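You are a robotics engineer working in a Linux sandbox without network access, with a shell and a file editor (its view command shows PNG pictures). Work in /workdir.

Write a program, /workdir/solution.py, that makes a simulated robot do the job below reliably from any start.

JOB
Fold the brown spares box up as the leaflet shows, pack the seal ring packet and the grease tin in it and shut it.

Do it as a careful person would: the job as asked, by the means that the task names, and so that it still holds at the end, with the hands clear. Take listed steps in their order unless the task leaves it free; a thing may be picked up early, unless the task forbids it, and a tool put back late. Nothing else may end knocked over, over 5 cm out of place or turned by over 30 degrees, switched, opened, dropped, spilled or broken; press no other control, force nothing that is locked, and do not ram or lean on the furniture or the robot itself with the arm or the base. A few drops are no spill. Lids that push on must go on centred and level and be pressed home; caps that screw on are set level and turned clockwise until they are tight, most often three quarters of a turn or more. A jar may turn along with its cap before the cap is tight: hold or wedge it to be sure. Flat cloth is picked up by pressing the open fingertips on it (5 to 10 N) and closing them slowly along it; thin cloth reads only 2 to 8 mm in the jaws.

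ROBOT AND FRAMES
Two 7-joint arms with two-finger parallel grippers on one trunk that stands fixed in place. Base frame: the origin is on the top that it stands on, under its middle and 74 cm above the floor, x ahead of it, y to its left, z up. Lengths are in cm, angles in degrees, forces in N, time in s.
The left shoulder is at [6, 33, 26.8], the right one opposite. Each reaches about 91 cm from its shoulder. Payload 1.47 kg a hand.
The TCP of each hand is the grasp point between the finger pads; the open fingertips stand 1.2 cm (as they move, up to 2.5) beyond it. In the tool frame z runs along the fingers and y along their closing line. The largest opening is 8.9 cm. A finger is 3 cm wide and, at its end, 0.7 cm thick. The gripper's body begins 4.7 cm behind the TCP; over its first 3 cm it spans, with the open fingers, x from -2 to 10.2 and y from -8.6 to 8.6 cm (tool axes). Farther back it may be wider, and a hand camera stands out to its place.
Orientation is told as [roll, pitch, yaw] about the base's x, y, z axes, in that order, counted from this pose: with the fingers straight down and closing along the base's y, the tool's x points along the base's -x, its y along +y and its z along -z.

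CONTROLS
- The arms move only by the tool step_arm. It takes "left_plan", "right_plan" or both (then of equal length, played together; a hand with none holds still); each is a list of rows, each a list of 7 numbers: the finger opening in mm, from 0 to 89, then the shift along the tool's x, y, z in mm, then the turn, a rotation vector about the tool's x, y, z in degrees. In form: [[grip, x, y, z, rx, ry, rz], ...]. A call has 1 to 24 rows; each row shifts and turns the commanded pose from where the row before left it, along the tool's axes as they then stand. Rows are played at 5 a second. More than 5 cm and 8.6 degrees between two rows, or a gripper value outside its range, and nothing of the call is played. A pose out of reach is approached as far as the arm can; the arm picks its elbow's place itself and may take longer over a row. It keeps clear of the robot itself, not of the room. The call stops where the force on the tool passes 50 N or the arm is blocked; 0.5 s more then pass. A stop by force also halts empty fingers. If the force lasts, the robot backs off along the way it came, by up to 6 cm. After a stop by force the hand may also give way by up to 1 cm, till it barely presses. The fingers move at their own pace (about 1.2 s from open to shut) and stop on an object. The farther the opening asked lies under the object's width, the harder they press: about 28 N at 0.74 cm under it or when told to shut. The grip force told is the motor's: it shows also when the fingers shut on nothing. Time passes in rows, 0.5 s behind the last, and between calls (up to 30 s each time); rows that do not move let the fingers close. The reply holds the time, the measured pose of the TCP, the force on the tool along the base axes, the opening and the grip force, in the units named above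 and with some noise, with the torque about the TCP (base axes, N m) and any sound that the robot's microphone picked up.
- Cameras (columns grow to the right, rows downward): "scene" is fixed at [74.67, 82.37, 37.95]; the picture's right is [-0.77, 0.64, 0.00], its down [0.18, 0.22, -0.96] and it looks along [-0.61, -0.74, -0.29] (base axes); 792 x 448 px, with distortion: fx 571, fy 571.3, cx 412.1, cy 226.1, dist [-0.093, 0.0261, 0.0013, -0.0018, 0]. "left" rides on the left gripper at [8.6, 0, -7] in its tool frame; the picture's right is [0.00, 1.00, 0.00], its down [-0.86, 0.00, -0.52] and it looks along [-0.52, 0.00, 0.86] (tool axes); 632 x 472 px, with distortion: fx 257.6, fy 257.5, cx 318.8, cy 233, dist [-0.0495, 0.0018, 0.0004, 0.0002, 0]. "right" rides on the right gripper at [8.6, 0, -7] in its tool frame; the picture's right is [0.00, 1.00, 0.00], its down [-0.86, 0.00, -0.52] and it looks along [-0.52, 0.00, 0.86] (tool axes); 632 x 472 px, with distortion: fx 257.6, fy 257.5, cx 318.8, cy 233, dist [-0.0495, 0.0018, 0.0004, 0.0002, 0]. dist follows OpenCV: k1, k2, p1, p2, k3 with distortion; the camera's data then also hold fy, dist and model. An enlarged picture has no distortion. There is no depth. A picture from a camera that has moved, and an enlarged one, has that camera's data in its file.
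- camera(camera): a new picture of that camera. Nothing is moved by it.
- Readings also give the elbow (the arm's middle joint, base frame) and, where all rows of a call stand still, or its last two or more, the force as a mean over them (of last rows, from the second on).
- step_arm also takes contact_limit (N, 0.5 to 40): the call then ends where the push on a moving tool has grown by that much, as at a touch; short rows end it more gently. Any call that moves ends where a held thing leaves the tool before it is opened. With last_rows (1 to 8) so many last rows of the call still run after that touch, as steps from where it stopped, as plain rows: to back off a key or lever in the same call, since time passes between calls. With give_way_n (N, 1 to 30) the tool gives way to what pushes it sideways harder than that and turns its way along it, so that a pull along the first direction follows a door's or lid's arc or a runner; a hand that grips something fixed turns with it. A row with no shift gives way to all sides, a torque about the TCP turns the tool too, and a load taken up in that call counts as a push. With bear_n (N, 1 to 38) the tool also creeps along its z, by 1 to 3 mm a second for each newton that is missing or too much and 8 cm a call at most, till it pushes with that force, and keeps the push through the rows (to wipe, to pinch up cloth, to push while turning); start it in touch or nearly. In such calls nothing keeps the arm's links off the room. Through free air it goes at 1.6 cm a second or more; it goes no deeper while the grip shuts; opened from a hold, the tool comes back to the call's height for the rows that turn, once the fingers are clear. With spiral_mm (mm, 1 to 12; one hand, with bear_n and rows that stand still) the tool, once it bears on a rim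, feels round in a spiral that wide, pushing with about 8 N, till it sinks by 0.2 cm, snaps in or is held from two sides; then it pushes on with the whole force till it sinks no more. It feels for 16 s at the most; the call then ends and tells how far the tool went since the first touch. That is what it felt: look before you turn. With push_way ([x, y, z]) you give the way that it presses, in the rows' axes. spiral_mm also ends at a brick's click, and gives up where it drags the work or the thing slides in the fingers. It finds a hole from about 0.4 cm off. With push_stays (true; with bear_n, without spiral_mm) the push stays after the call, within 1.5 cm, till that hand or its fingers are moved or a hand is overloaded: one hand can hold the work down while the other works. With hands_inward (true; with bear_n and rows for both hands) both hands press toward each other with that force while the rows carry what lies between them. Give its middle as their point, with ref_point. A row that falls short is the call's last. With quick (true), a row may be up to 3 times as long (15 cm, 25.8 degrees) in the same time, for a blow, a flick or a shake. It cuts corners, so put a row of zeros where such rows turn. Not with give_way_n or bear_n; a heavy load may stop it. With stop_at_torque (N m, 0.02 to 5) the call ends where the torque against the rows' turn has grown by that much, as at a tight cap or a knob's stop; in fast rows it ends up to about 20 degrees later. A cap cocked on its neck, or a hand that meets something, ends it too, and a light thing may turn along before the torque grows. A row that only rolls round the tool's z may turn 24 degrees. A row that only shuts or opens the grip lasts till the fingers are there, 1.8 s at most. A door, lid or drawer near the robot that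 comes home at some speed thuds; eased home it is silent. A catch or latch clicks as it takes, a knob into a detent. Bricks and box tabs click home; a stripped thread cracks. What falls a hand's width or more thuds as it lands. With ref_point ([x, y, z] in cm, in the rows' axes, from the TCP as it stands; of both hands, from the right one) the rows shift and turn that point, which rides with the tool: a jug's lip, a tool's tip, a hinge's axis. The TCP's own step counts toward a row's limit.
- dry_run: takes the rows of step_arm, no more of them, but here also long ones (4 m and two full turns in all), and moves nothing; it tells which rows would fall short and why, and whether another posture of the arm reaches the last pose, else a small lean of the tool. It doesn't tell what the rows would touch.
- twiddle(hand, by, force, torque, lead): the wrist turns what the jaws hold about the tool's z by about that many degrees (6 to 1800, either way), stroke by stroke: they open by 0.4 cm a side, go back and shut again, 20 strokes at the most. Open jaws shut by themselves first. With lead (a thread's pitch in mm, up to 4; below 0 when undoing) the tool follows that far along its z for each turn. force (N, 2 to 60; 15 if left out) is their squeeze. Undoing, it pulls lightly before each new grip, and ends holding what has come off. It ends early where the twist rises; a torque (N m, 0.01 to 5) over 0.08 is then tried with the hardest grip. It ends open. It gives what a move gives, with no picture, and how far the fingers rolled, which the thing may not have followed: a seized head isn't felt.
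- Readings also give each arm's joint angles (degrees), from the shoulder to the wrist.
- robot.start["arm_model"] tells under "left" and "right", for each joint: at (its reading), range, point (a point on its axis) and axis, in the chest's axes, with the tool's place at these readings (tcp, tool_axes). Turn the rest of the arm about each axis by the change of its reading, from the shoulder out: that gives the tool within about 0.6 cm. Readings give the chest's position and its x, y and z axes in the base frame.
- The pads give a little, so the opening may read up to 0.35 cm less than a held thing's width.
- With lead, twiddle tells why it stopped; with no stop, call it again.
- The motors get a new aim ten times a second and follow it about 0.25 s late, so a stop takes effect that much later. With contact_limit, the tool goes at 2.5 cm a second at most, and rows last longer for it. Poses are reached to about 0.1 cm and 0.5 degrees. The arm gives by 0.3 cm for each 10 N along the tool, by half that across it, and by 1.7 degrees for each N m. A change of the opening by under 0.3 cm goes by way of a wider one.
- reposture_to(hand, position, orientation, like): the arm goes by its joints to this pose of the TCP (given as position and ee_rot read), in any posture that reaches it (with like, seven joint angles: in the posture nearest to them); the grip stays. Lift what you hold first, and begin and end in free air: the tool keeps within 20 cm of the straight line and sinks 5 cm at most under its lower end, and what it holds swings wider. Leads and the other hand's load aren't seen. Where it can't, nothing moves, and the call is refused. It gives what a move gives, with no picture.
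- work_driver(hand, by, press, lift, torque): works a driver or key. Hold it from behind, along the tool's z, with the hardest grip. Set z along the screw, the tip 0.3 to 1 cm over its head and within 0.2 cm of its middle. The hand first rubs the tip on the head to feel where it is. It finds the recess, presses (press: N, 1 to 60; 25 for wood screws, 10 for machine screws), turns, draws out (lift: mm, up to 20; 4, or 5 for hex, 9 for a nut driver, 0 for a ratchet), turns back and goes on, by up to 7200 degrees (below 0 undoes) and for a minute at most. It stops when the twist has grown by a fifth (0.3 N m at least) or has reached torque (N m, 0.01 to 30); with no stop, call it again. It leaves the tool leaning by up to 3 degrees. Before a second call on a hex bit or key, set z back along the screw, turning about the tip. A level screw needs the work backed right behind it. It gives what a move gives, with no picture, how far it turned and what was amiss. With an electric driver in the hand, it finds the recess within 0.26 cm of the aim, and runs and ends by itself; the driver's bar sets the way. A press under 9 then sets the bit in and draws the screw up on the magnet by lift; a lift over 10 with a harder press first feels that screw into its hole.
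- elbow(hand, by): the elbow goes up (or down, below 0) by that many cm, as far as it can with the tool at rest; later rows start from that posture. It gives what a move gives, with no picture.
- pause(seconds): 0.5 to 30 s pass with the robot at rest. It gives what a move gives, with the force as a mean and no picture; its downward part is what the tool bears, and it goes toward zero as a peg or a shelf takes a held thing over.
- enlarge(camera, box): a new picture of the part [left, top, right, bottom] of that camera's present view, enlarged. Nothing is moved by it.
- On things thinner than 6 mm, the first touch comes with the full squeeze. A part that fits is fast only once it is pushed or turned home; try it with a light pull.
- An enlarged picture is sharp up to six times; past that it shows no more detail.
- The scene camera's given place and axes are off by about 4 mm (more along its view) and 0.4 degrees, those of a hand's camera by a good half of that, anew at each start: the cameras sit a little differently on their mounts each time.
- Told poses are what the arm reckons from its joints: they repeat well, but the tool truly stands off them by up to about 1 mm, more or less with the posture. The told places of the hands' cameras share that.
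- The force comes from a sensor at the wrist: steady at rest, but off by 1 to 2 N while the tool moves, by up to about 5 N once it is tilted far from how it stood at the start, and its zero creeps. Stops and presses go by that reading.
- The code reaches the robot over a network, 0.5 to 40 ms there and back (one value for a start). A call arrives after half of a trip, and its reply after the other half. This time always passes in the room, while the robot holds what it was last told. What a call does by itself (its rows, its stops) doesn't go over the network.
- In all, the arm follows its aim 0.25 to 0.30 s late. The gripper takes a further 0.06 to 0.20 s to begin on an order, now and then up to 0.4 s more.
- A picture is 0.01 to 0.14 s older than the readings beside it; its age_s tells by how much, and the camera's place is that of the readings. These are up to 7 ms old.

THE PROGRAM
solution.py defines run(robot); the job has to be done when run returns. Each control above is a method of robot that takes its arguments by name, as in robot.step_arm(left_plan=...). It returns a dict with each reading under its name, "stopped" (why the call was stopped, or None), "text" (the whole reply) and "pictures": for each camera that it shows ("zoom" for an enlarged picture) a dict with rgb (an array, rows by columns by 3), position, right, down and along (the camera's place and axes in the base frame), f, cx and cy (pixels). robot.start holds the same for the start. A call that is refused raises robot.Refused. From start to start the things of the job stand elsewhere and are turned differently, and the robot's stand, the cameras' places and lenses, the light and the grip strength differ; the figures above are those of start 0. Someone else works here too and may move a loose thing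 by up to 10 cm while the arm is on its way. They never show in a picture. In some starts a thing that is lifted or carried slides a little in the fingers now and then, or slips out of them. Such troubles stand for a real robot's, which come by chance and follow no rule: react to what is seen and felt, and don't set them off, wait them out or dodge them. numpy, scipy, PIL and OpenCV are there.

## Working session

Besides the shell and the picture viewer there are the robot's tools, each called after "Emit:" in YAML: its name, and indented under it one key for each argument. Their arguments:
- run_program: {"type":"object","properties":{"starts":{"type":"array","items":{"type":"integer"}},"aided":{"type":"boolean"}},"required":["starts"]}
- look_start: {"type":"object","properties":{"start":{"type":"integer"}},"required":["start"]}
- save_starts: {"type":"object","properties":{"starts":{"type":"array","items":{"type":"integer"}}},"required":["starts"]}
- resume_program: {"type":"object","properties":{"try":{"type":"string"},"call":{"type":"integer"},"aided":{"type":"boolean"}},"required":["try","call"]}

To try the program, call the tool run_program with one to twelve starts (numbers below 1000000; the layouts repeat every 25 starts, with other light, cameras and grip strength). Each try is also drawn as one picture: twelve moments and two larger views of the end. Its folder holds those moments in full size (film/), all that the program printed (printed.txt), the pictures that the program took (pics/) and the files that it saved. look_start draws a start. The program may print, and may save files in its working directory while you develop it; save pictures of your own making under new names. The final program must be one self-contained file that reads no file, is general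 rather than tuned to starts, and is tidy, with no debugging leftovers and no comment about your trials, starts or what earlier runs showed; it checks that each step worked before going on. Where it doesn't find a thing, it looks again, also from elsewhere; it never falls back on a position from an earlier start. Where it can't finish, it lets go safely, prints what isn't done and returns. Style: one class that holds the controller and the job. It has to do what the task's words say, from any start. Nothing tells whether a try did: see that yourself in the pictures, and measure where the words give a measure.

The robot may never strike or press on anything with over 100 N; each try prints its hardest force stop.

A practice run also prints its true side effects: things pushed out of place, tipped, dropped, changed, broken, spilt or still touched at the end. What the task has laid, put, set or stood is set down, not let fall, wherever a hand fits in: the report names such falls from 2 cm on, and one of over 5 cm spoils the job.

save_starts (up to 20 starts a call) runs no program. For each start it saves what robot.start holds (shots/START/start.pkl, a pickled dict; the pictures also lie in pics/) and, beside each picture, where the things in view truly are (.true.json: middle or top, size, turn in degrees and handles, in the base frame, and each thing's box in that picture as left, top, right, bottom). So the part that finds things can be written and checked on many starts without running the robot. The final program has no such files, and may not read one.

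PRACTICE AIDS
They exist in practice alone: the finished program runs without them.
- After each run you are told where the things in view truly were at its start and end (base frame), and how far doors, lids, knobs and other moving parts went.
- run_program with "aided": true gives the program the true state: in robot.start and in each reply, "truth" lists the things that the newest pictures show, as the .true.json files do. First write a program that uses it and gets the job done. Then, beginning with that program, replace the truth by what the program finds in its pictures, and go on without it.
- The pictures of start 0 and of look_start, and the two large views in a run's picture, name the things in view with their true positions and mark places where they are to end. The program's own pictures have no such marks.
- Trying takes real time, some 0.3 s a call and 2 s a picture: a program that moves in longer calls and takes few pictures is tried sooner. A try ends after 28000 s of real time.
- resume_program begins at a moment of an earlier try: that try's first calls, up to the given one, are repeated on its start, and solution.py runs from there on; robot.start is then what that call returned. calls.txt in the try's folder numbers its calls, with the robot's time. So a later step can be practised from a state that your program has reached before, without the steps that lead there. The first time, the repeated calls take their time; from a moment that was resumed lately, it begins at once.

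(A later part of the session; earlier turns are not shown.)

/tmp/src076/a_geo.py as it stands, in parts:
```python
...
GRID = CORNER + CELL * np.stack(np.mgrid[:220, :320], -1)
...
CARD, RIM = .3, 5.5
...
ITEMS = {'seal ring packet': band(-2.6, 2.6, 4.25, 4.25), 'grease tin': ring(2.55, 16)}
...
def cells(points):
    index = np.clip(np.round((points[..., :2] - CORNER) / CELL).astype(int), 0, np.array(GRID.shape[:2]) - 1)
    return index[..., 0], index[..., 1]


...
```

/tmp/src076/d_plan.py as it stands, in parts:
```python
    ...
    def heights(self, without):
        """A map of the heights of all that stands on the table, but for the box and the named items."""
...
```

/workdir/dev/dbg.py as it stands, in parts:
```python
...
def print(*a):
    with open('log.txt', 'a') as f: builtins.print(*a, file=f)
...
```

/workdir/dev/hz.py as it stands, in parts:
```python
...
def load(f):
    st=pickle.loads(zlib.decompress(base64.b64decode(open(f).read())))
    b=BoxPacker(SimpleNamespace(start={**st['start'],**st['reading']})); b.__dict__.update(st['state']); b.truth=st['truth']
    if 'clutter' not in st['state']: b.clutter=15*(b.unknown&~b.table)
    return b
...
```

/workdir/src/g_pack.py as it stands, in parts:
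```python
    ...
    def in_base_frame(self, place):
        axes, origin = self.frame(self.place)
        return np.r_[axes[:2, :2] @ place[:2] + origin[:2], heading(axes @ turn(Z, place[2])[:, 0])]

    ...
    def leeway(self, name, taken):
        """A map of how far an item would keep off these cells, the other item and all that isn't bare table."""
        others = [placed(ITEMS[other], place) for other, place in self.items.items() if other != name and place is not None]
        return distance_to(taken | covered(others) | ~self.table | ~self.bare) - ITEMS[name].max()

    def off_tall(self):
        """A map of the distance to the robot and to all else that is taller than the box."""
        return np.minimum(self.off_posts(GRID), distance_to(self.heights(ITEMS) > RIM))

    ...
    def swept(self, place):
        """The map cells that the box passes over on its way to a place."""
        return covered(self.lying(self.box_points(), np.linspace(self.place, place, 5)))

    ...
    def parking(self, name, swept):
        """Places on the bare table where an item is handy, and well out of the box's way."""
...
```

```bash
cd /workdir && dev/c 076 74,51,52,53,69,70,72 | cut -c1-230 | grep -v '^$' | head -90; cat /tmp/q.py; cat dev/hz.py
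```

```text
== 74 #19 @8,17,180 s? 
set leaflet back: rf BLOCK25 BUMP 40 leaflet [10. 0. 0. 0.] step_arm [88.4 -57.7 -90.6 150.7 133.8 -40. -142.8] [105.8  #52 s? 
move box: #77 s? disturbed 67 [-0.1 0.1 0.2] r0.8 #98 @12,6,178 s? 
move box: r1.0 rf #118 @16,-4,171 s? 
move box: #142 @19,-12,169 s? #172 fS=51/52 nS=52/51 s? 
far side: #204 fS=85/85 fFE=0/-10 fBE=0/-10 s? 
near side: #228 nS=84/85 nFE=0/-11 nBE=0/-11 s? 
move box: r1.2 #246 @24,3,180 s? r1.4 #276 @25,2,176 nS=76/77 nFE=91/93 s? 
move box: #295 @20,6,186 nS=76/86 s? #321 fS=80/74 fFE=88/86 s? 
far back ear: #346 fS=84/79 fBE=97/98 s? 
near back ear: #374 fS=84/86 nS=80/78 nBE=96/98 s? 
square sides: #402 nS=86/86 s? 
roll front wall over: room 0.7 -> [19.2 6. 186.] 2.6 5s r1.0 #450 FW=90/90 WT=90/75 IW=90/104 fS=91/89 fFE=90/90 nS=89/89 s? 
lock front wall: (click, click) #479 WT=90/83 IW=90/97 s? 
back wall up: #526 s? 
move box: #546 @25,6,168 s? #574 BW=3/4 fG=50/52 nG=54/52 s? 
move box: #592 @25,9,168 s? #620 fG=95/95 s? 
near wing: #647 nG=97/96 s? 
move box: #665 @22,3,180 s? r-0.2 SHORT 689 ["ow 6: the arm would meet the robots body; short by 0.4 cm and 0.0 degrees)"] !an arm fell short. rf rf #701 FL=16/0 s? 
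move box: #721 @22,9,180 s? rf r1.4 #757 FL=79/75 nG=97/90 s? 
pack packet: disturbed 796 [0. 0. 0.] r1.4 #847 
move box: #892 @23,6,192 #913 disturbed 904 [0. -0.1 0.] #935 disturbed 925 [0. 0.1 0.] #987 @24,6,195 BW=88/88 L=91/93 FL=89/87 s[-0.4 0.3] g[-0.6 -0.3] 
make way for leaflet: #1007 @14,6,195 s[8.6 0.1] g[8.4 -0.4] 
put leaflet back: r1.0 BUMP 1022 leaflet [-9.9 0. 0. 0.] step_arm [-60.1 0. 54.5 153.7 49.7 40.6 131.9] [-53.1 -2 #1031 s[8.6 0.1] g[8.4 -0.4] The box is folded, packed and shut. END t1805 real 1757 cpu 169
== 51 #16 @19,12,-20 
move box: #61 @21,3,-12 
move box: #77 @23,-2,-5 
roll front wall over: !an arm fell short. #345 @24,8,-1 FW=56/51 WT=36/50 IW=14/5 
move box: #432 @24,-6,-0 fS=90/90 #486 
pack packet: disturbed 609 [0. 0. 0.] [-4.2 -5.6 11.5] #629 
pack tin: #670 disturbed 664 [0. 0. -0.1] [-0.4 0.1 -1.5] #694 
shut lid: room 1.0 -> [25.2 -6. 0.] 2.3 1s r1.2 #745 BW=88/88 L=91/94 FL=89/86 nBE=96/90 The box is folded, packed and shut. END t1242 real 1265 cpu 109
== 52 #20 @18,-0,-6 
move box: #267 @25,-0,-0 r1.4 held303 #318 FW=90/90 WT=90/77 IW=90/102 fS=90/89 fFE=90/90 nS=90/89 
move box: #409 @24,-6,0 #440 BW=4/4 fG=52/52 nG=54/50 
move box: #604 @24,-6,-18 #657 BW=88/88 L=91/94 FL=89/86 The box is folded, packed and shut. END t1102 real 1123 cpu 72
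== 53 #17 @17,13,-10 
set packet aside: rf r0.3 #43 
move box: r1.3 #62 @22,4,-7 
move box: #85 @24,-5,-5 
move box: #105 @25,-6,-2 leaflet err? [-6. 0. 0.] #141 fS=51/52 nS=49/51 
far side: leaflet err? [6. 0. 0.] #170 fS=84/85 fFE=0/-10 fBE=0/-9 
move box: #354 @25,-6,18 #402 FW=91/90 WT=90/76 IW=90/104 fS=90/89 nS=89/89 
move box: #446 @24,-6,0 #488 
move box: #688 @24,-6,-12 rf #748 BW=89/88 L=91/93 FL=89/87 nBE=96/90 The box is folded, packed and shut. END t1279 real 1337 cpu 110
== 69 #15 @20,17,-4 
move box: #61 @24,8,-1 
move box: #77 @25,6,-0 #106 fS=54/52 nS=42/48 
move box: #376 @25,-6,0 #420 
move box: #598 @24,-6,-18 #650 @24,-6,-14 BW=88/88 L=91/93 FL=89/87 nS=90/90 s[0.5 0.3] g[0.3 0.5] The box is folded, packed and shut. END t1082 real 1096 cpu 68
== 70 #16 @20,-10,-2 
near side: BLOCK98 #102 nS=85/85 nFE=0/-10 nBE=0/-10 
move box: #120 @25,-6,0 #146 nS=80/80 nFE=89/89 
move box: #565 @26,-6,-12 g[0.2 -0.5] #616 BW=90/88 L=91/94 FL=89/86 fBE=96/90 nBE=96/90 s[0.2 0.8] The box is folded, packed and shut. END t1045 real 1086 cpu 64
== 72 #15 @19,12,-4 
move box: #88 @23,2,-4 
move box: FORCE98 !stopped in row 13 (left hand): the force on the tool passed  #104 @24,-0,-3 
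move box: #124 @25,-5,-0 #157 fS=52/52 nS=48/50 
shut lid: r1.1 #645 disturbed 635 [0.1 0. 0.1] r1.4 #664 disturbed 655 [-0.1 0. 0.] room -0.6 -> [24.5 -6. -18.] 2.8 2s 
move box: #682 @24,-6,-18 #733 BW=88/88 L=91/94 FL=89/86 g[-0.5 0.7] The box is folded, packed and shut. END t1189 real 1252 cpu 79
exec(open('dev/hz.py').read())
b=load('runs/075_start68/s62.st'); sw=b.swept(np.array([18.5,12,144])); n='seal ring packet'
for s in b.parking(n,sw)[::4]:
    p=b.in_base_frame(s); print(p, b.leeway(n,sw)[cells(p)], b.off_tall()[cells(p)])
im=np.dstack([sw*255,b.table*100,~b.bare*255]).astype('u1'); cv2.imwrite('/tmp/a.png',cv2.resize(im[::-1,::-1],None,fx=2,fy=2,interpolation=0))
import glob,json,pickle,sys,time,os
os.environ['OMP_NUM_THREADS']=os.environ['OPENBLAS_NUM_THREADS']='1'
exec(''.join(open(f).read() for f in sorted(glob.glob('/workdir/src/*.py'))))
np.set_printoptions(precision=1,suppress=True,linewidth=190)
def make(k):
    T={x['name']:x for f in glob.glob('/workdir/shots/%d/pics/*.true.json'%k) for x in json.load(open(f))['things']}
    b=BoxPacker(SimpleNamespace(start=pickle.load(open('/workdir/shots/%d/start.pkl'%k,'rb'))))
    P=lambda n:np.r_[T[n]['centre'][:2],T[n]['yaw']] if n in T else np.r_[25,-30*b.mirror,0.]
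    b.place=P('brown spares box'); b.mirror=np.sign(cos(b.place[2])); b.place[2]=(b.place[2]+90)%360-90
    b.items={n:P(n) for n in ITEMS}
    if 'leaflet' in T: l=P('leaflet'); b.leaflet=np.r_[placed(np.array([[0,-9.6]]),l)[0],l[2]]; far=b.leaflet[0]+21
    else: b.leaflet=np.r_[b.place[0]-27,b.place[1],90]; far={1:37,2:37,4:37,10:37,20:37,22:37,23:37,6:42,7:27,15:27}.get(k,32)
    b.table=(GRID[...,0]<far)&(GRID[...,1]*b.mirror>-{15:75,20:67,2:52,6:52,10:52,24:70}.get(k,47 if far>35 else 42)); b.clutter=34*((GRID[...,1]*b.mirror>46)&((GRID[...,0]>28)&(far>45)|(GRID[...,0]<-5)&(GRID[...,1]>55)))
    return b
AFTER={1:dict.fromkeys(SIDES,50),3:dict.fromkeys(SIDES,86),7:{**dict.fromkeys(FRONT_EARS+BACK_EARS,88),**dict.fromkeys(SIDES,80)},8:dict.fromkeys(SIDES,86),9:dict.fromkeys(SIDES+FRONT,90),13:dict.fromkeys(WINGS,48),15:dict.fromkeys(WINGS,92),16:{'flap':77}}
def advance(b,i):
    b.angle.update(AFTER.get(i+1,{})); b.locked=i>=9
    if i==16:
        n='seal ring packet'; s=b.free_spots(n)[2]; A,o=b.frame(b.place); b.items[n]=np.r_[A[:2,:2]@s[:2]+o[:2],b.place[2]+90]; b.packed.add(n)
if __name__=='__main__' and sys.argv[0].endswith('hz.py'):
  for k in map(int,sys.argv[1:]):
    b=make(k); out=[]; t=time.time()
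    for i,s in enumerate(b.steps()[1:-2]):
        b.map_room([s.item]); out.append(b.plan(next(s.action()))[0]); advance(b,i)
    print('%2d'%k,' '.join('%4.1f'%x if x>-5 else '  --' for x in out),b.place,'%.0fs'%(time.time()-t),flush=True)
import zlib,base64
def load(f):
    st=pickle.loads(zlib.decompress(base64.b64decode(open(f).read())))
    b=BoxPacker(SimpleNamespace(start={**st['start'],**st['reading']})); b.__dict__.update(st['state']); b.truth=st['truth']
    if 'clutter' not in st['state']: b.clutter=15*(b.unknown&~b.table)
    return b
def why(b,h,q=None,field=None):
    q=b.posture(h) if q is None else q; B=b.body(h,q); out=[]
    def near(A,C,ia=0):
        d=length(A[:,None,:3]-C[:,:3])-A[:,3:]-C[:,3]; i,j=np.unravel_index(d.argmin(),d.shape); return '%.1f(%d,%d)'%(d.min(),i+ia,j)
    f=free_around(b.room if field is None else field,B[5:,:3])-B[5:,3]
    print(h,q[0],'other',near(B[5:],b.body(OTHER[h]),5),'pole',near(B[5:],POLE_BALLS,5),'wrist',near(B[WRIST],B[UPPER_ARM],22),'hand',near(B[HAND],B[UPPER_ARM],29),'field %.1f(%d)'%(f.min(),f.argmin()+5))

def shot_pose(run,call):
    """Tool pose (base frame) of the hand whose camera was read by this call."""
    import re
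    d='/workdir/runs/'+run; calls=[int(l.split()[0]) for l in open(d+'/calls.txt') if l.split()[-1]=='camera']
    pics=sorted(glob.glob(d+'/pics/*.png'),key=lambda f:int(re.findall(r'(\d+)_[a-z]+\.png',f)[0]))
    f=dict(zip(calls[::-1],pics[::-1]))[call]; j=json.load(open(f[:-4]+'.json'))
    C=np.array([j['right'],j['down'],j['along']]); T=np.array([[0,1,0],[-.856,0,-.517],[-.517,0,.856]])
    R=C.T@T; return f.split('_')[-1][:-4],Pose(np.array(j['position'])-R@(8.6,0,-7),R,0)
def before(run,call):
    ns=[int(f.split('/s')[-1][:-3]) for f in glob.glob(f'/workdir/runs/{run}/s*.st')]; return load(f'/workdir/runs/{run}/s%d.st'%max(n for n in ns if n<call))
```

```bash
cd /workdir && ls runs/076_start68 | head -50; bash dev/l 076_start68 | cut -c1-220 | head -60
```

```text
calls.txt
film
film.png
log.txt
pics
printed.txt
s108.st
s126.st
s145.st
s16.st
s40.st
s72.st
s91.st
solution.py
v108.vw
v126.vw
v145.vw
v40.vw
v72.vw
v91.vw
table [-7. -80.] [62. 47.5] leaflet [35. -6. 258.] [array([2. , 15.4, 78.]), array([14.2, 15.9, 11.5])]
  #16 t22 [15.2 -12.2 183.] err [-0. 0.2 0.1] 
RAISE THE SIDES
  room -9.0 -> [18.5 12. 144.] 2.6 10s
SET THE GREASE TIN ASIDE
  room 2.2 [(l, array([25.3, -47.9, 3.])), (r)]
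  #40 t69 [15.3 -12.2 182.9] err [0. 0.2 0.] s[-0.2 0.5]
SET THE SEAL RING PACKET ASIDE
  room 1.5 [(r), (l)]
  #72 t127 [15.3 -12.1 182.9] err [0. 0.3 0.] g[0.2 0.8]
SET THE SEAL RING PACKET ASIDE
  room 2.8 [(r), (l)]
  #91 t159 [15.3 -12.2 182.9] err [0. 0.1 0.] 
SET THE SEAL RING PACKET ASIDE
  room 2.8 [(l), (r)]
  #108 t181 [15.2 -12.2 183.1] err [-0. 0.1 0.3] 
SET THE SEAL RING PACKET ASIDE
  room 2.8 [(l), (r)]
  #126 t211 [15.2 -12.1 182.9] err [-0. 0.3 0.] s[-0.1 0.5] g[0.1 0.7]
SET THE SEAL RING PACKET ASIDE
  room 2.8 [(l), (r)]
  #145 t238 [15.2 -12.2 183.] err [-0. 0.1 0.1] s[-0.1 0.6] g[0.1 0.8]
END t238 real 219 cpu 33
```

```bash
cd /workdir && cat > /tmp/q.py <<'E'
exec(open('dev/hz.py').read())
b=load('runs/076_start68/s91.st'); sw=b.swept(np.array([18.5,12,144])); n='seal ring packet'
print(b.items, b.place)
for s in b.parking(n,sw)[::4]:
    p=b.in_base_frame(s); print(p, b.leeway(n,sw)[cells(p)], b.off_tall()[cells(p)])
im=np.dstack([sw*255,b.table*100,~b.bare*255]).astype('u1'); im[b.heights(ITEMS)>RIM]=(255,255,255); cv2.imwrite('/tmp/a.png',cv2.resize(im[::-1,::-1],None,fx=2,fy=2,interpolation=0)); print(im.shape, GRID[0,0], GRID[-1,-1])
E
python3 /tmp/q.py; cat src/d_plan.py
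```

```text
{'seal ring packet': array([15.9, 15.5, 73. ]), 'grease tin': array([38.4, 37.2,  6. ])} [ 15.3 -12.2 182.9]
[ 39.5 -41.    0. ] 2.75 12.093386622447824
[ 16. -65.   0.] 10.666433890176299 17.867568385205637
(220, 320, 3) [-40. -80.] [69.5 79.5]
    # ---- Planning ----

    def heights(self, without):
        """A map of the heights of all that stands on the table, but for the box and the named items."""
        feet = np.min([length(GRID - arm.foot) for arm in self.arm.values()], 0)
        items = {name: covered([placed(ITEMS[name], place)]) for name, place in self.items.items() if place is not None}
        doubtful = (feet > 20) & np.all([distance_to(item) > 9 for item in items.values()], 0)
        height = np.maximum(self.clutter * doubtful, 1.5 * (feet < FLANGE))
        for name in items.keys() - set(without):
            height[items[name]] = ITEM_HEIGHT + 1
        if self.leaflet is not None:
            board = covered([placed(LEAFLET, self.leaflet)])
            height[covered([placed(LEAFLET_FOOT, self.leaflet)])] = 1
            height[board] = .5 + LEAFLET_SLOPE * (GRID[board] - self.leaflet[:2]) @ turn(Z, self.leaflet[2])[:2, 1]
            if sin(self.leaflet[2]) < 0:  # the leaflet stands ahead of the robot, so a wall may be behind it
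                height[GRID[..., 0] > GRID[self.table][:, 0].max() - 2] = len(LEVELS)
        return height

    def box_points(self, changed=()):
        """Points all over the box as it is folded now, or with some creases changed."""
        frames = panel_frames({**self.angle, **dict(changed)})
        return np.concatenate([at_height(SAMPLES[name], CARD) @ frames[name][0].T + frames[name][1] for name in PANELS])

    def raised_points(self, creases=()):
        """Points all over the card that stands off the table, now or while the named creases are folded on."""
        points = np.concatenate([self.box_points({name: max(angle, self.angle[name]) for name in creases})
                                 for angle in (20, 55, 90, 130)[:4 if creases else 1]])
        return np.unique(np.r_[points[points[:, 2] > 3 * CARD].round(1), [-RIM * Z]], axis=0)

    def posts(self):
        """Where the robot stands on the table: (x, y, radius). Flat card slips under these, raised card doesn't."""
        return np.array([(0, 0, POLE_FOOT)] + [(*arm.foot, FLANGE) for arm in self.arm.values()])

    def off_posts(self, points):
        return np.min([length(points[..., :2] - (x, y)) - radius for x, y, radius in self.posts()], 0)

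    def map_room(self, without=()):
        """Maps what a working hand has to keep off (room) and what a travelling one has to (airspace)."""
        height, (axes, origin) = self.heights(without), self.frame(self.place)
        self.room = distance_field(height)
        rocked = [zip(SEESAW, angles) for angles in ((40, 0), (0, 20), (0, 45)) if 'back wall' in self.creased]
        box = np.concatenate([self.box_points(changed) for changed in [(), *rocked]]) @ axes.T + origin
        np.maximum.at(height, cells(box), box[:, 2] + 1)
        self.airspace = distance_field(np.maximum(height, RIM + 1))

    def hover(self, pose):
        """The lowest pose straight above the given one from which the hand is free to travel."""
        balls = hand_balls(pose.g) @ pose.R.T + pose.p + LEVELS[:, None, None] * Z
        free = (free_around(self.airspace, balls) - RADII[HAND]).min(1) > 2.7
        return shifted(pose, Z * free.argmax())

    def candidates(self, hand, ways, seeds=36):
        """The best few postures in which an arm can follow each way, with their room and their balls on the way."""
        arm, fixed = self.arm[hand], np.r_[POLE_BALLS, self.body(OTHER[hand])[COLUMN]]
        paths = [[self.world(pose) for pose in way.path] for way in ways]
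        stages = list(zip(*([self.hover(path[0]), *path, self.hover(path[-1])] for path in paths)))
        which = np.repeat(range(len(ways)), seeds)
        q = self.random.uniform(*arm.limits * .8, (len(which), 7))
        q[::seeds] = self.posture(hand)
        room, track = np.full(len(q), AMPLE), np.zeros((len(q), 0, 8))
        tries = [sum(rows_needed(way.path[0], pose, 1, 8) == 1 for who, pose in self.tried if who == hand) for way in ways]
        reluctance = .5 * (np.arange(len(ways)) / len(ways) + tries)
        for k, stage in enumerate(stages):
            legs = list(zip(stages[max(0, k - 1)], stage))
            count = max(rows_needed(*leg, 5, 20) for leg in legs)
            for poses in zip(*(between(*leg, count) for leg in legs)):
                p, R, opening = (np.array(values)[which] for values in zip(*poses))
                before, (q, miss) = q, solve(arm, p, R, q, 3 if k else 22)
                room = np.min([room, clearance(arm, q, opening, self.room if k else self.airspace, fixed).min(1),
                               6 - 2000 * miss, 12 - abs(q - before).max(1) / 4 * bool(k)], 0)
            track = np.concatenate([track, np.c_[q, opening][:, None]], 1)
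            cost = abs(track[:, 0, :7] - self.posture(hand)).sum(1) / 1000 + reluctance[which]
            keep = distinct(which, q, room - cost, 6 if k == len(stages) - 1 else 14)
            which, q, room, track, cost = (values[keep[room[keep] > -1]] for values in (which, q, room, track, cost))
        balls = np.stack([arm_balls(arm, stage[:, :7], stage[:, 7]) for stage in track.transpose(1, 0, 2)], 1)
        return [Part(hand, *ways[which[i]], track[i, :1, :7], room[i], cost[i], balls[i]) for i in range(len(q))]

    def plan(self, roles):
        """Shares out two roles among the hands. Returns the least room on the way and a part for each role."""
        pairs = [(a.cost + b.cost + (a.key - b.key) ** 2, min(a.room, b.room), a, b) for hand in HANDS if all(roles)
                 for a, b in product(self.candidates(hand, roles[0]), self.candidates(OTHER[hand], roles[1]))]
        best, result = -5, (-9, None)
        for cost, room, a, b in sorted(pairs, key=lambda pair: pair[0] - pair[1]):
            if room - cost <= best:
                break
            stages = np.arange(max(len(a.balls), len(b.balls)) - 1)
            balls_a, balls_b = (part.balls[np.r_[np.minimum(stages, len(part.balls) - 2), -1]] for part in (a, b))
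            room = min(room, gap(balls_a, RADII, balls_b, RADII).min() - .5)
            if room - cost > best:
                best, result = room - cost, (room, (a, b))
        return result

    def route(self, hand, start, goal, other, direct):
        """Postures that take an arm from start to goal by straight joint moves while the other one stands at `other`."""
        arm, others, ends = self.arm[hand], np.r_[POLE_BALLS, self.body(OTHER[hand], other)], np.r_[start, goal]
        room = partial(clearance, arm, opening=self.aim[hand].g, field=self.airspace, others=others)
        at_ends, shares = room(ends), np.linspace(0, 1, 22)[:, None]

        def spare(q):
            """The room beyond what is needed. Near an end that is tight itself, less is needed."""
            near_ends = (at_ends - .5 + abs(q[:, None] - ends).max(2, keepdims=True) / 25).min(1)
            return (room(q) - np.minimum(TRAVEL_ROOM, near_ends)).min(1)

        def free(a, b):
            q = (a[:, None] * (1 - shares) + b[:, None] * shares).reshape(-1, 7)
            p = tool_of(arm, link_frames(arm, q))[0].reshape(-1, len(shares), 3)
            straight = length(p - p[:, :1] * (1 - shares) - p[:, -1:] * shares) < 17
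            level = p[..., 2] > p[:, [0, -1], 2].min(1, keepdims=True) - 4
            return (straight & level & (spare(q) > 0).reshape(level.shape)).all(1)

        if at_ends[1].min() < -1:
            return None
        if direct and free(start, goal)[0]:
            return [(hand, goal)]
        trees = [start], [goal]  # the ways that lead out from either end
        for spread in 15, 25, 40, 25, 60, 25, 40, 25, 60, 25:
            a, b = (self.random.choice([way[-1] for way in tree], 2000) for tree in trees)
            stops = self.random.normal(a + (b - a) * self.random.uniform(-.5, 1.5, (len(a), 1)).clip(0, 1), spread)
            p, R = tool_of(arm, link_frames(arm, stops))
            stops = stops[(abs(p - (24, 0, 37)) < (26, 55, 27)).all(1) & (R[:, 2, 2] < 0)]
            stops = stops[spare(stops) > .5][:80]
            for tree in trees:
                tips = np.array([way[-1] for way in tree])
                nearest = (abs(stops[:, None] - tips).max(2) + [25 * len(way) for way in tree]).argmin(1)
                tree += [np.r_[tree[nearest[k]], [stops[k]]] for k in np.flatnonzero(free(tips[nearest], stops))]
            pairs = sorted(product(*trees), key=lambda pair: abs(pair[0][-1] - pair[1][-1]).max())[:100]
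            joined = free(*np.array([(a[-1], b[-1]) for a, b in pairs]).transpose(1, 0, 2))
            ways = [np.r_[a, b[::-1]] for (a, b), fits in zip(pairs, joined) if fits and len(a) + len(b) > 2]
            if ways:
                way = min(ways, key=lambda way: np.sqrt(abs(np.diff(way, axis=0)).max(1)).sum())
                return [(hand, posture) for posture in way[1:, None]]
        return None

    def itinerary(self, goals, direct):
        """The joint moves that bring both arms to their goals, one after the other; one may first have to make way."""
        orders = goals, goals[::-1]
        aside = ([(part.hand, part.posture), *order] for order in orders for part in
                 sorted(self.candidates(order[1][0], self.idle()), key=lambda part: part.cost - part.room)[:8:2])
        for order in chain(orders, aside):
            now, moves = {hand: self.posture(hand) for hand in HANDS}, []
            for hand, goal in order:
                leg = self.route(hand, now[hand], goal, now[OTHER[hand]], direct)
                if leg is None:
                    break
                now[hand], moves = goal, moves + leg
            else:
                return moves
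        return []

    def travel(self, parts, direct):
        """Brings the arms into the parts' postures. Returns whether they got there."""
        if any(abs(self.aim[part.hand].g - part.path[0].g) > 3 for part in parts):
            self.move({part.hand: [self.here(part.hand)._replace(g=part.path[0].g)] for part in parts})
        for hand, posture in self.itinerary([(part.hand, part.posture) for part in parts], direct):
            if abs(self.posture(hand) - posture).max() > 1:
                (p,), (R,) = tool_of(self.arm[hand], link_frames(self.arm[hand], posture))
                orientation = Rotation.from_matrix(R @ DOWN).as_euler('xyz', degrees=True)
                with suppress(self.robot.Refused):
                    self.reading = self.robot.reposture_to(hand=hand, position=p.tolist(), like=posture[0].tolist(),
                                                           orientation=orientation.tolist())
                self.take_bearings()
            if abs(self.posture(hand) - posture).max() > 12:
                return False
        return all(abs(self.posture(part.hand) - part.posture).max() <= 12 for part in parts)

    def engage(self, roles, parts=None):
        """Brings both hands to hover over the beginnings of their roles, and returns their parts."""
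        for attempt in range(6):
            if attempt or parts is None:
                parts = self.plan(roles)[1]
            self.tried += [(part.hand, part.path[0]) for part in parts or ()]
            if parts and self.travel(sorted(parts, key=lambda part: part.hand, reverse=attempt % 2), attempt < 2):
                return parts
        raise RuntimeError('the arms find no way there')

    def idle(self):
        """The role of a hand that keeps out of the way."""
        return [Way(None, [self.local(tool(np.array([27, y, 32]), yaw, opening=89))])
                for yaw in (180, 0, 90, -90) for y in (32, -32)]
```

View /tmp/a.png

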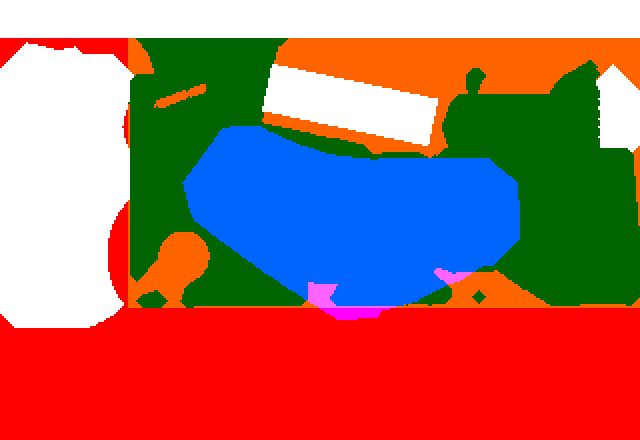

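View /workdir/runs/076_start68/film.png

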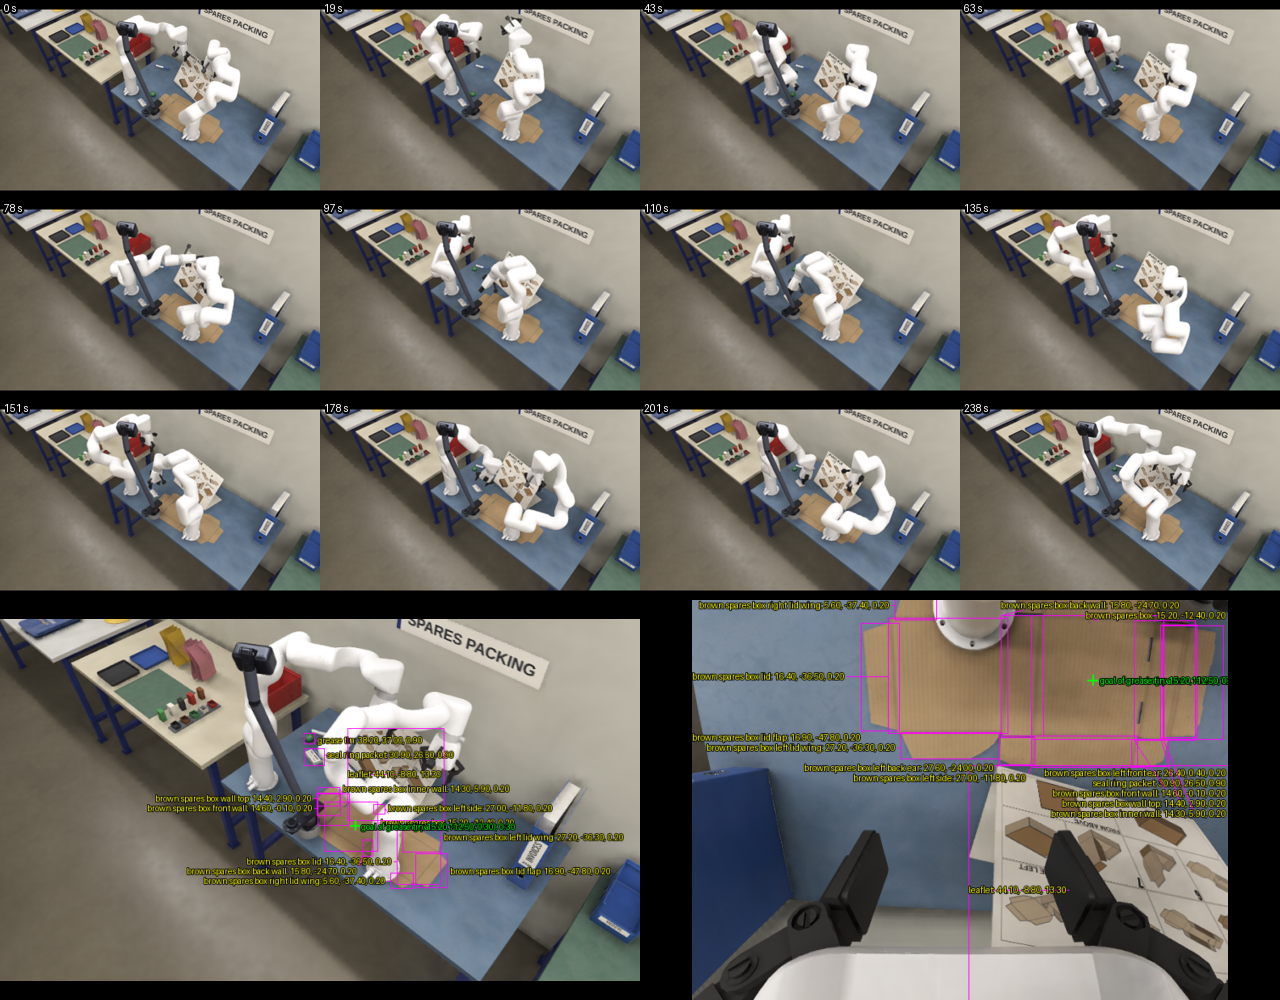

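```bash
cd /workdir && ls -d runs/*_start{18,43,68}; for r in $(ls -d runs/*_start{18,43,68} | tail -6 | head -4); do n=${r#runs/}; echo $n; dev/c ${n%%_*} ${n##*start} | cut -c1-200 | tail -12; done; cat dev/flow.py; grep -n "ITEMS =" -A3 src/a_geo.py
```

```text
runs/048_start18
runs/057_start18
runs/059_start18
runs/060_start18
runs/063_start18
runs/069_start43
runs/073_start68
runs/075_start68
runs/076_start68
060_start18
raise sides: r0.4 FORCE43 !stopped in row 3 (right hand): the force on the tool passed  #51 @13,-13,191 fS=49/52 nS=15/16 s[-0.5 -0.2] g[-0.5 0.4] 
raise sides: FORCE66 !stopped in row 4 (left hand): the force on the tool passed i #75 @11,-14,196 g[-0.5 0.4] 
set packet aside: r0.3 #128 
move box: #169 @20,12,175 err[-0.6 -0.2 0.5] 
move box: #335 !could not move the box. #339 
near side: #395 @22,12,176 nS=54/54 nFE=0/-6 
set packet aside: r0.1 #444 
move box: #467 @26,9,162 r1.4 #497 nS=73/73 nFE=84/83 
move box: #547 @23,12,168 nS=73/77 touch555 #565 fFE=84/78 touch572 #578 #604 fS=75/74 fFE=84/65 fBE=96/92 
set tin aside: r0.6 #626 
move box: #645 @24,21,168 fS=75/79 #670 nS=73/71 nBE=98/95 
square sides: room 0.3 -> [23. 18. 174.] 2.0 2s END t1121 real 1091 cpu 117
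063_start18
move box: touch426 #434 @20,12,150 r1.1 #466 fS=49/51 nS=44/52 s[-0.3 0.6] g[-0.2 0.6] 
far side: #490 @20,13,143 fS=60/58 
far side: rf #521 err[-0.3 -0.5 0.] fS=78/76 
move box: #571 @24,3,162 
set packet aside: disturbed 581 [-0.1 0. 0.1] [-0.4 -0.2 -0.5] #588 s[-0.3 0.5] g[-0.2 0.6] rf #611 s[-0.3 0.7] g[-0.2 0.6] disturbed 599 [1.8 0. 3.5] #639 nS=71/71 nFE=84/82 
move box: #661 @18,6,174 nS=71/77 s[-0.3 0.5] g[-0.2 0.5] #685 fS=74/73 fFE=84/81 s[-0.4 0.5] g[-0.3 0.5] 
move box: r1.2 #730 @23,-3,162 fS=72/77 s[-0.2 0.5] #755 nS=72/70 nBE=96/93 
move box: #797 @23,9,168 #844 FW=90/90 WT=90/74 IW=90/105 fS=92/88 fFE=90/90 nS=86/88 nFE=90/90 
move box: #938 @23,9,156 r1.1 #968 BW=4/4 fG=55/51 nG=44/52 s[-0.3 0.5] g[-0.2 0.5] 
move box: #988 @24,15,162 s[-0.3 0.5] g[-0.2 0.5] #1017 BW=0/1 fG=113/97 s[-0.4 0.3] g[-0.3 0.5] 
move box: #1035 @24,6,174 s[-0.3 0.5] g[-0.2 0.6] #1060 @29,6,173 nG=50/58 s[-0.4 0.5] g[-0.2 0.5] 
set packet aside: disturbed 1100 [0. 0. 0.] [0.6 -1. -1.5] r0.8 disturbed 1109 [0.2 -0.1 0.5] r0.2 touch1130 #1136 s[-0.4 0.4] g[-0.3 0.5] END t1879 real 1881 cpu 185
069_start43
move box: #168 @18,9,153 
move box: #184 @18,11,147 #215 fS=49/52 nS=52/51 nBE=0/-4 
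move box: #286 @25,9,150 #308 disturbed 300 [-8.1 4. -29.] r1.3 #332 nS=78/79 nFE=88/87 
move box: #354 @22,6,168 nS=78/83 #378 fS=82/81 fFE=88/89 
move box: #421 @22,-0,168 fS=82/86 #448 nS=78/76 nBE=96/94 
move box: #494 @24,9,168 #542 FW=90/90 WT=90/73 IW=90/106 fS=90/88 nS=88/88 
move box: #632 @20,9,162 #664 BW=3/4 fG=46/52 nG=52/52 
move box: #682 @25,15,162 r1.3 rf #710 fG=95/95 
move box: #730 @22,6,174 #763 nG=94/95 
move box: #783 @17,6,186 #820 FL=76/72 fG=95/90 
pack packet: r0.8 #842 
move box: #885 @25,12,174 r-0.3 #927 BW=90/88 L=91/93 FL=89/86 s[-0.4 0.4] g[-0.6 0.1] The box is folded, packed and shut. END t1619 real 1492 cpu 161
073_start68
== 68 #16 @15,-12,183 
move box: r-0.5 #122 @16,-4,178 s[0. 0.5] g[0.2 0.6] 
move box: #143 @17,3,166 s[0. 0.5] g[0.2 0.6] 
move box: #165 @18,9,155 s[-0.1 0.5] g[0.2 0.5] 
move box: #184 @18,12,148 g[0.2 0.5] 
far side: #261 @17,14,135 fS=58/57 g[0.2 0.5] 
far side: #286 @16,16,124 
far side: #311 @16,16,113 g[0.2 0.5] END t527 real 464 cpu 49
import sys; sys.path.insert(0,'/workdir/dev')
from hz import *
def fetch(b,n,act,out):
    for _ in range(3):
        b.map_room([n]); pr,parts=b.plan(next(act()))
        if b.cramped(n,pr):
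            pr,parts=b.plan(next(b.draw_out(n)))
            if not parts: break
            out.append('{%s%.1f}'%(n[0],pr)); d=b.world(parts[0].path[1]).p-b.world(parts[0].path[0]).p; b.items[n]=b.items[n]+.85*d
        else: break
    return pr,parts
for k in map(int,sys.argv[1:]):
    b=make(k); b.leaflet[0]+=float(os.environ.get("SH",0))*(b.mirror<0); b.bare=b.table&(b.clutter==0)&(length(GRID-(45,34))>7 if b.mirror<0 else True)&~covered([placed(LEAFLET_FOOT,b.leaflet)]); out=['%d@%.0f,%.0f,%.0f:'%(k,*b.place)]; t=time.time()
    for i,s in enumerate(b.steps()[1:-2]):
        if i!=11:
            b.map_room([s.item]); r=fetch(b,s.item,s.action,out)[0] if s.item else b.plan(next(s.action()))[0]; ok=b.well_placed(b.place,s.creases)
            if s.creases and (r<ENOUGH or not ok):
                p=b.better_place(s,r if ok else -9)
                if p is not None:
                    swept=b.swept(p)
                    for n in ITEMS:
                        if not b.clear_of(swept,n):
                            pr,parts=fetch(b,n,partial(b.carry,n,partial(b.parking,n,swept)),out); out.append('<%s%.1f>'%(n[0],pr))
                            if parts and parts[0].style is not None: b.items[n]=b.in_base_frame(parts[0].style); out[-1]+='(%.0f,%.0f)'%tuple(b.items[n][:2])
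                    b.map_room(); out.append('[%.0f,%.0f,%.0f;%.1f]'%(*p,b.plan(next((b.slide if i else b.drag)(p)))[0]))
                    ins={n:b.in_box_frame(b.items[n]) for n in b.packed}; b.place=p; b.items.update({n:b.in_base_frame(v) for n,v in ins.items()})
                    b.map_room([s.item]); r=b.plan(next(s.action()))[0]
                elif not ok: out.append('ILL')
            out.append('RSsEeBbQFLK_WGgfpth'[i]+('%.1f'%r if r<1.5 else ''))
        advance(b,i)
    print(*out,'%.0fs'%(time.time()-t),flush=True)
105:ITEMS = {'seal ring packet': band(-2.6, 2.6, 4.25, 4.25), 'grease tin': ring(2.55, 16)}
106-ITEM_HEIGHT, ITEM_WIDTH = 1.8, 51
107-LEAFLET, LEAFLET_FOOT, LEAFLET_SLOPE = band(0, 14.5, 21, 21), band(0, 19.5, 21, 21), 1.88
108-WORK_DEPTH = 33.5  # how much free table the blank needs ahead of the robot
```

```bash
cd /workdir && cat src/e_vis.py
```

```text
    # ---- Moving the leaflet ----

    def setback(self):
        """How far the leaflet should go back, if it leaves the blank no room and the table lets it."""
        if self.leaflet is None or sin(self.leaflet[2]) > 0 or self.is_shut():
            return 0
        missing = WORK_DEPTH - self.leaflet[:2] @ turn(Z, self.leaflet[2])[:2, 1]
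        behind = GRID[self.table][:, 0].max() - placed(LEAFLET_FOOT, self.leaflet)[:, 0].max()
        return min(missing + 4, behind - 1.5) * (missing > 0)

    def shift_leaflet(self, by):
        """Takes the leaflet's stand between both hands and slides it."""
        def pose(side, yaw, lean):
            outward = side * turn(Z, self.leaflet[2])[:2, 0]
            tips = np.r_[placed(np.array([(23.7 * side, 1.5)]), self.leaflet)[0], 2]
            return self.local(tool(tips, self.leaflet[2] + yaw, lean * outward))

        along, shift = np.array([turn(Z, self.leaflet[2])[:, 0], by * (1, 1, 0)]) @ self.frame(self.place)[0]
        parts = yield [[Way(-side * along, [beside, shifted(beside, shift + 6 * side * along)])
                        for lean in (20, 30) for yaw in (-90, 90) for beside in [pose(side, yaw, lean)]] for side in (1, -1)]
        inward = {part.hand: part.style for part in parts}
        if self.leaflet_home is None:
            self.leaflet_home = self.leaflet
        if not self.move({hand: [shifted(self.here(hand), 3 * way)] for hand, way in inward.items()}, .15, contact_limit=3):
            raise RuntimeError('the stand was not felt')
        self.nudge(inward, 4, 19, 1.2)
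        self.move({hand: [shifted(self.here(hand), shift)] for hand in HANDS}, contact_limit=10)
        self.leaflet = self.leaflet + by * (1, 1, 0)
        self.move({hand: [shifted(self.here(hand), -2.5 * way)] for hand, way in inward.items()}, 1)

    def out_of_the_way(self):
        """The nearest place of the shut box that leaves room to put the leaflet back."""
        if self.leaflet_home is None:
            return self.place
        places = self.place + sorted(product(range(-15, 1), range(-15, 16, 3), [0]), key=length)
        off_stand = distance_to(covered([placed(LEAFLET_FOOT, self.leaflet_home)]))
        room = off_stand[cells(self.lying(self.box_points(), places))].min(1)
        return places[np.minimum(room, self.card_off_posts(places)).clip(max=2).argmax()]

    def make_way(self):
        """Draws the shut box out of the leaflet's way."""
        place, poses = self.out_of_the_way(), [tool(Z * (RIM - .2), yaw) for yaw in range(0, 360, 90)]
        yield from self.draw([Way(None, [pose, self.moved(pose, place)]) for pose in poses], 5)
        self.place = place

    # ---- Seeing ----

    def picture(self, hand):
        """A hand camera's view: per pixel, the evidence for card, table and each item, and none where the robot is."""
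        shot = self.robot.camera(camera=hand)['pictures'][hand]
        view = SimpleNamespace(position=np.array(shot['position']), mount=self.mount[hand],
                               axes=np.array([shot['right'], shot['down'], shot['along']]),
                               focus=np.array([shot['f'], shot.get('fy', shot['f'])]),
                               centre=np.array([shot['cx'], shot['cy']]), seen=np.ones(shot['rgb'].shape[:2], bool))
        log = np.log(cv2.GaussianBlur(shot['rgb'].astype('f'), (0, 0), .8) + 4)
        log -= self.white.setdefault(hand, white_of(log))
        lens = np.r_[np.c_[np.diag(view.focus), view.centre], [Z]]
        red, green, blue = cv2.split(cv2.undistort(log, lens, np.array(shot.get('dist', np.zeros(5)), float)))
        warmth, greenness, window = red - blue, green - (red + blue) / 2, np.ones((7, 7))
        warm, cold = np.minimum(cv2.dilate(warmth, window), .48), cv2.erode(warmth, window)
        card = np.clip((warmth - np.minimum((warm + cold) / 2, .31)) / np.maximum((warm - cold) / 2, .08), -1, 1)
        card[(warm < .34) | (green < -1.6) | (abs(greenness - .07) > .13)] = -1
        table = (abs(warmth + .39) < .2) & (abs(greenness) < .075) & (green > -1.6)
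        greenish = (greenness > np.where(green > -1.6, .04, .2)) & (warmth < .15) & ~table
        tin = ndimage.binary_dilation(greenish & (greenness > .11), iterations=40, mask=greenish)  # its lid may glare
        coloured = table | tin | (card > 0) | (warm > .34) & (cold < -.2)
        view.seen[405:] = False
        view.seen = view.seen & (silhouette(view, self.robot_discs(view)) == 0) | coloured
        paper = ~coloured & (green > -.6)
        evidence = {'card': card, 'table': table * 2. - 1, 'grease tin': tin * 2. - 1,
                    'seal ring packet': paper - 1. * coloured, 'leaflet': paper - 1. * table}
        view.evidence = {kind: (values * view.seen).astype('f') for kind, values in evidence.items()}
        return self.without_leaflet(view)

    def robot_discs(self, view):
        """The outlines of the robot's balls and feet as a camera sees them."""
        discs = [slab(ring(FLANGE + .5, 16) + self.arm[hand].foot, 1.5) for hand in HANDS]
        for *centre, radius in np.concatenate([POLE_BALLS] + [self.body(hand, radii=RADII) for hand in HANDS]):
            ray, radius = centre - view.position, radius + .7
            if length(ray) > radius + 1 and ray @ view.axes[2] > .25 * length(ray):
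                across = np.linalg.svd(ray[None])[2][1:]
                discs.append(centre + ring(radius / np.sqrt(1 - (radius / length(ray)) ** 2), 12) @ across)
        return discs

    def without_leaflet(self, view):
        """The view without the misleading evidence of the leaflet's paper and drawings."""
        if self.leaflet is not None:
            board = silhouette(view, [at_height(placed(LEAFLET, self.leaflet), LEAFLET[:, 1] * LEAFLET_SLOPE)]) > 0
            patches, _ = ndimage.label(view.evidence['card'] > 0)
            view.evidence['card'][board & ~np.isin(patches, patches[~board])] = -1
            view.evidence['seal ring packet'][board] = view.evidence['table'][board] = 0
        return view

    def follow_leaflet(self, views):
        """Finds the leaflet anew if its paper no longer meets the table where it did. Returns the views without it."""
        if self.leaflet is not None:
            paper, points = from_above(views, 'leaflet', 0) * self.table, points_on(band(-2.6, 2.6, 24.6, 24.6))
            expected = np.where((points[:, 1] > 0) & (abs(points[:, 0]) < 21), 1, -1)
            shifts = np.array(list(product(range(-11, 12), range(-11, 12), range(-12, 13, 2))))
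            agreement = np.minimum(paper[cells(placed(points, self.leaflet + shifts))] * expected, .05).sum(1)
            self.leaflet = self.leaflet + shifts[(agreement - abs(shifts) @ (.7, .7, .5) - 8 * shifts.any(1)).argmax()]
        return [self.without_leaflet(view) for view in views]

    def look(self, yaws=(0, 180), places=(-7, 22), height=29, pitch=15):
        """Brings both hand cameras over the box, or over places along it, and returns their views."""
        out = max(0, 21 - self.place[0])
        self.engage([[Way(yaw, [tool(np.array([out + u - 6.5 * cos(yaw), v, height]), yaw, (-pitch * cos(yaw), 0), 89)])
                      for u in offsets for yaw in yaws] for v, offsets in zip(places, ((-2, 3, 8), (3, 8)))])
        return [self.picture(hand) for hand in HANDS]

    def box_solids(self, place, angles):
        frames, (axes, origin) = panel_frames(angles), self.frame(place)
        return [(slab(panel.outline, CARD) @ frames[name][0].T + frames[name][1]) @ axes.T + origin
                for name, panel in PANELS.items()]

    def fit_box(self, views, creases):
        """The box's place, its lean and the angles of the named creases that fit the views best.

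        What the views don't show stays as it is expected."""
        creases = dict.fromkeys(SEESAW * ('back wall' in self.creased) + creases)
        start = np.r_[self.place, [self.angle[name] for name in creases]]
        steps, least = np.r_[1, 1, 2, np.full(len(creases), 8)], [-60 * name.endswith(' ear') for name in creases]

        def state(values):
            return values[:3], {**self.angle, **dict(zip(creases, np.clip(values[3:], least, 130)))}

        def score(values):
            return support(views, 'card', self.box_solids(*state(values))) - 15 * abs((values - start) / steps).sum()

        values = np.r_[climb(lambda first: score(np.r_[first, start[3:]]), start[:3], steps[:3], 1), start[3:]]
        span = min(2, len(creases))
        for k in range(len(creases) - span + 1):
            values = max([values] + [np.r_[values[:3 + k], angles, values[3 + k + span:]] for angles in
                                     product(*(range(low, 105, 15) for low in least[k:k + span]))], key=score)
        return state(climb(score, values, steps, 4))

    def share_of(self, views, kind):
        """The share of the box's expected outline in which `kind` is seen."""
        solids = self.box_solids(self.place, self.angle)
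        inside = np.concatenate([view.evidence[kind][silhouette(view, solids) > 0] for view in views])
        return inside.clip(0).sum() / (abs(inside).sum() + 300)

    def survey(self):
        """Finds the blank, the table and the leaflet; the blank seen from two sides shows how the cameras sit."""
        for height in (34, 42):
            views = self.look((180,), (-20, 20), height, 35) + self.look((0,), (-20, 20), height)
            outlines = [panel.outline for panel in PANELS.values()]
            share, place = best_match(from_above(views, 'card', CARD), outlines, [], range(-90, 270, 5))
            if share > .6:
                break
        else:
            raise RuntimeError('no flat box blank is in sight')

        def score(values):
            self.mount['left'][:], self.mount['right'][:] = values[3:6], values[6:]
            solids = self.box_solids(values[:3], self.angle)
            return support(views, 'card', solids) - 100 * (values[3:] ** 2).sum()

        values = climb(score, np.r_[place, np.zeros(6)], np.r_[.4, .4, 1, np.full(6, .2)], 3)
        score(values)
        self.place, self.mirror = values[:3], np.sign(cos(values[2]))
        blank = covered(self.box_solids(self.place, self.angle))
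        bare = from_above(views, 'table', 0)
        table = ndimage.binary_opening(bare > 0, iterations=3)
        patches, _ = ndimage.label(table | ndimage.binary_dilation(blank, iterations=4))
        top = GRID[table & (patches == patches[cells(self.place)])]
        self.table = ((GRID >= top.min(0)) & (GRID <= top.max(0))).all(-1)
        paper = np.where(ndimage.binary_dilation(blank), -1, -bare) * self.table
        share, place = best_match(paper, [band(0, 3, 21, 21)], [band(-2, 3, 26, 26)], range(0, 360, 2))
        self.leaflet = place if share > .25 else None
        self.find_items(self.follow_leaflet(views))
        items = covered([placed(ITEMS[name] * 1.6, place) for name, place in self.items.items() if place is not None])
        things, _ = ndimage.label(~(table | ndimage.binary_dilation(blank, iterations=3) | items))
        self.bare = (things == 0) | (np.bincount(things.ravel())[things] < 20)
        beside = self.table.any(1, keepdims=True) & (abs(GRID[..., 1]) > 40)
        taken = ~self.bare & (from_above(views, 'table', 0) < 0) & beside
        on_table, off_table = (ndimage.binary_dilation(ndimage.binary_erosion(taken & part, iterations=7), iterations=17,
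                                                       mask=~self.bare) for part in (self.table, ~self.table))
        self.clutter = np.where(on_table, 34, 15 * off_table)

    def inspect(self, creases):
        """Measures where the box and the items are, how the box leans and how far the named creases are folded."""
        for height in (29, 40, 34):
            self.retreat()
            with suppress(RuntimeError, self.robot.Refused):
                views = self.follow_leaflet(self.look(height=height))
                self.place, self.angle = self.fit_box(views, creases)
                if self.share_of(views, 'card') > .86:
                    return self.find_items(views)
        raise RuntimeError('the box is not in sight')

    def find_item(self, views, name):
        """The item's place in these views, or None."""
        outline = ITEMS[name]
        turns = range(0, 180, 10) if len(outline) == 4 else [0]
        evidence = from_above(views, name, ITEM_HEIGHT) * self.table
        share, place = best_match(evidence, [outline], [outline * 1.4], turns)
        if share < .6:
            return None
        return climb(lambda at: support(views, name, [slab(placed(outline, at), ITEM_HEIGHT)]), place, (.4, .4, 4), 3)

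    def find_items(self, views):
        """Notes where the items are seen. One that may be hidden keeps its place, unless bare table is seen there."""
        for view, name in product(views, ITEMS):
            hidden = silhouette(view, self.box_solids(self.place, self.angle)[1:]) > 0
            view.evidence[name][hidden & (view.evidence[name] < 0)] = 0
        for name, before in self.items.items():
            place = self.find_item(views, name)
            if place is not None:
                self.items[name] = place
                self.packed.discard(name)
                if self.locked and abs(self.in_box_frame(place)[:2]).max() < 7:
                    self.packed.add(name)
            elif before is not None and name not in self.packed:
                if from_above(views, 'table', 0)[covered([placed(ITEMS[name], before)])].mean() > .4:
                    self.items[name] = None

    def undisturbed(self, step, tolerance):
        """Whether a glance shows the box, and the item to be taken, where they were; if not, they are found anew."""
        views, before = [self.picture(hand) for hand in HANDS], self.items.get(step.item)
        if self.share_of(views, 'table') > tolerance:
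            self.inspect(step.creases)
            return False
        if not step.item:
            return True
        self.find_items(views)
        return not step.done() and self.items[step.item] is not None and length((self.items[step.item] - before)[:2]) < .7
```

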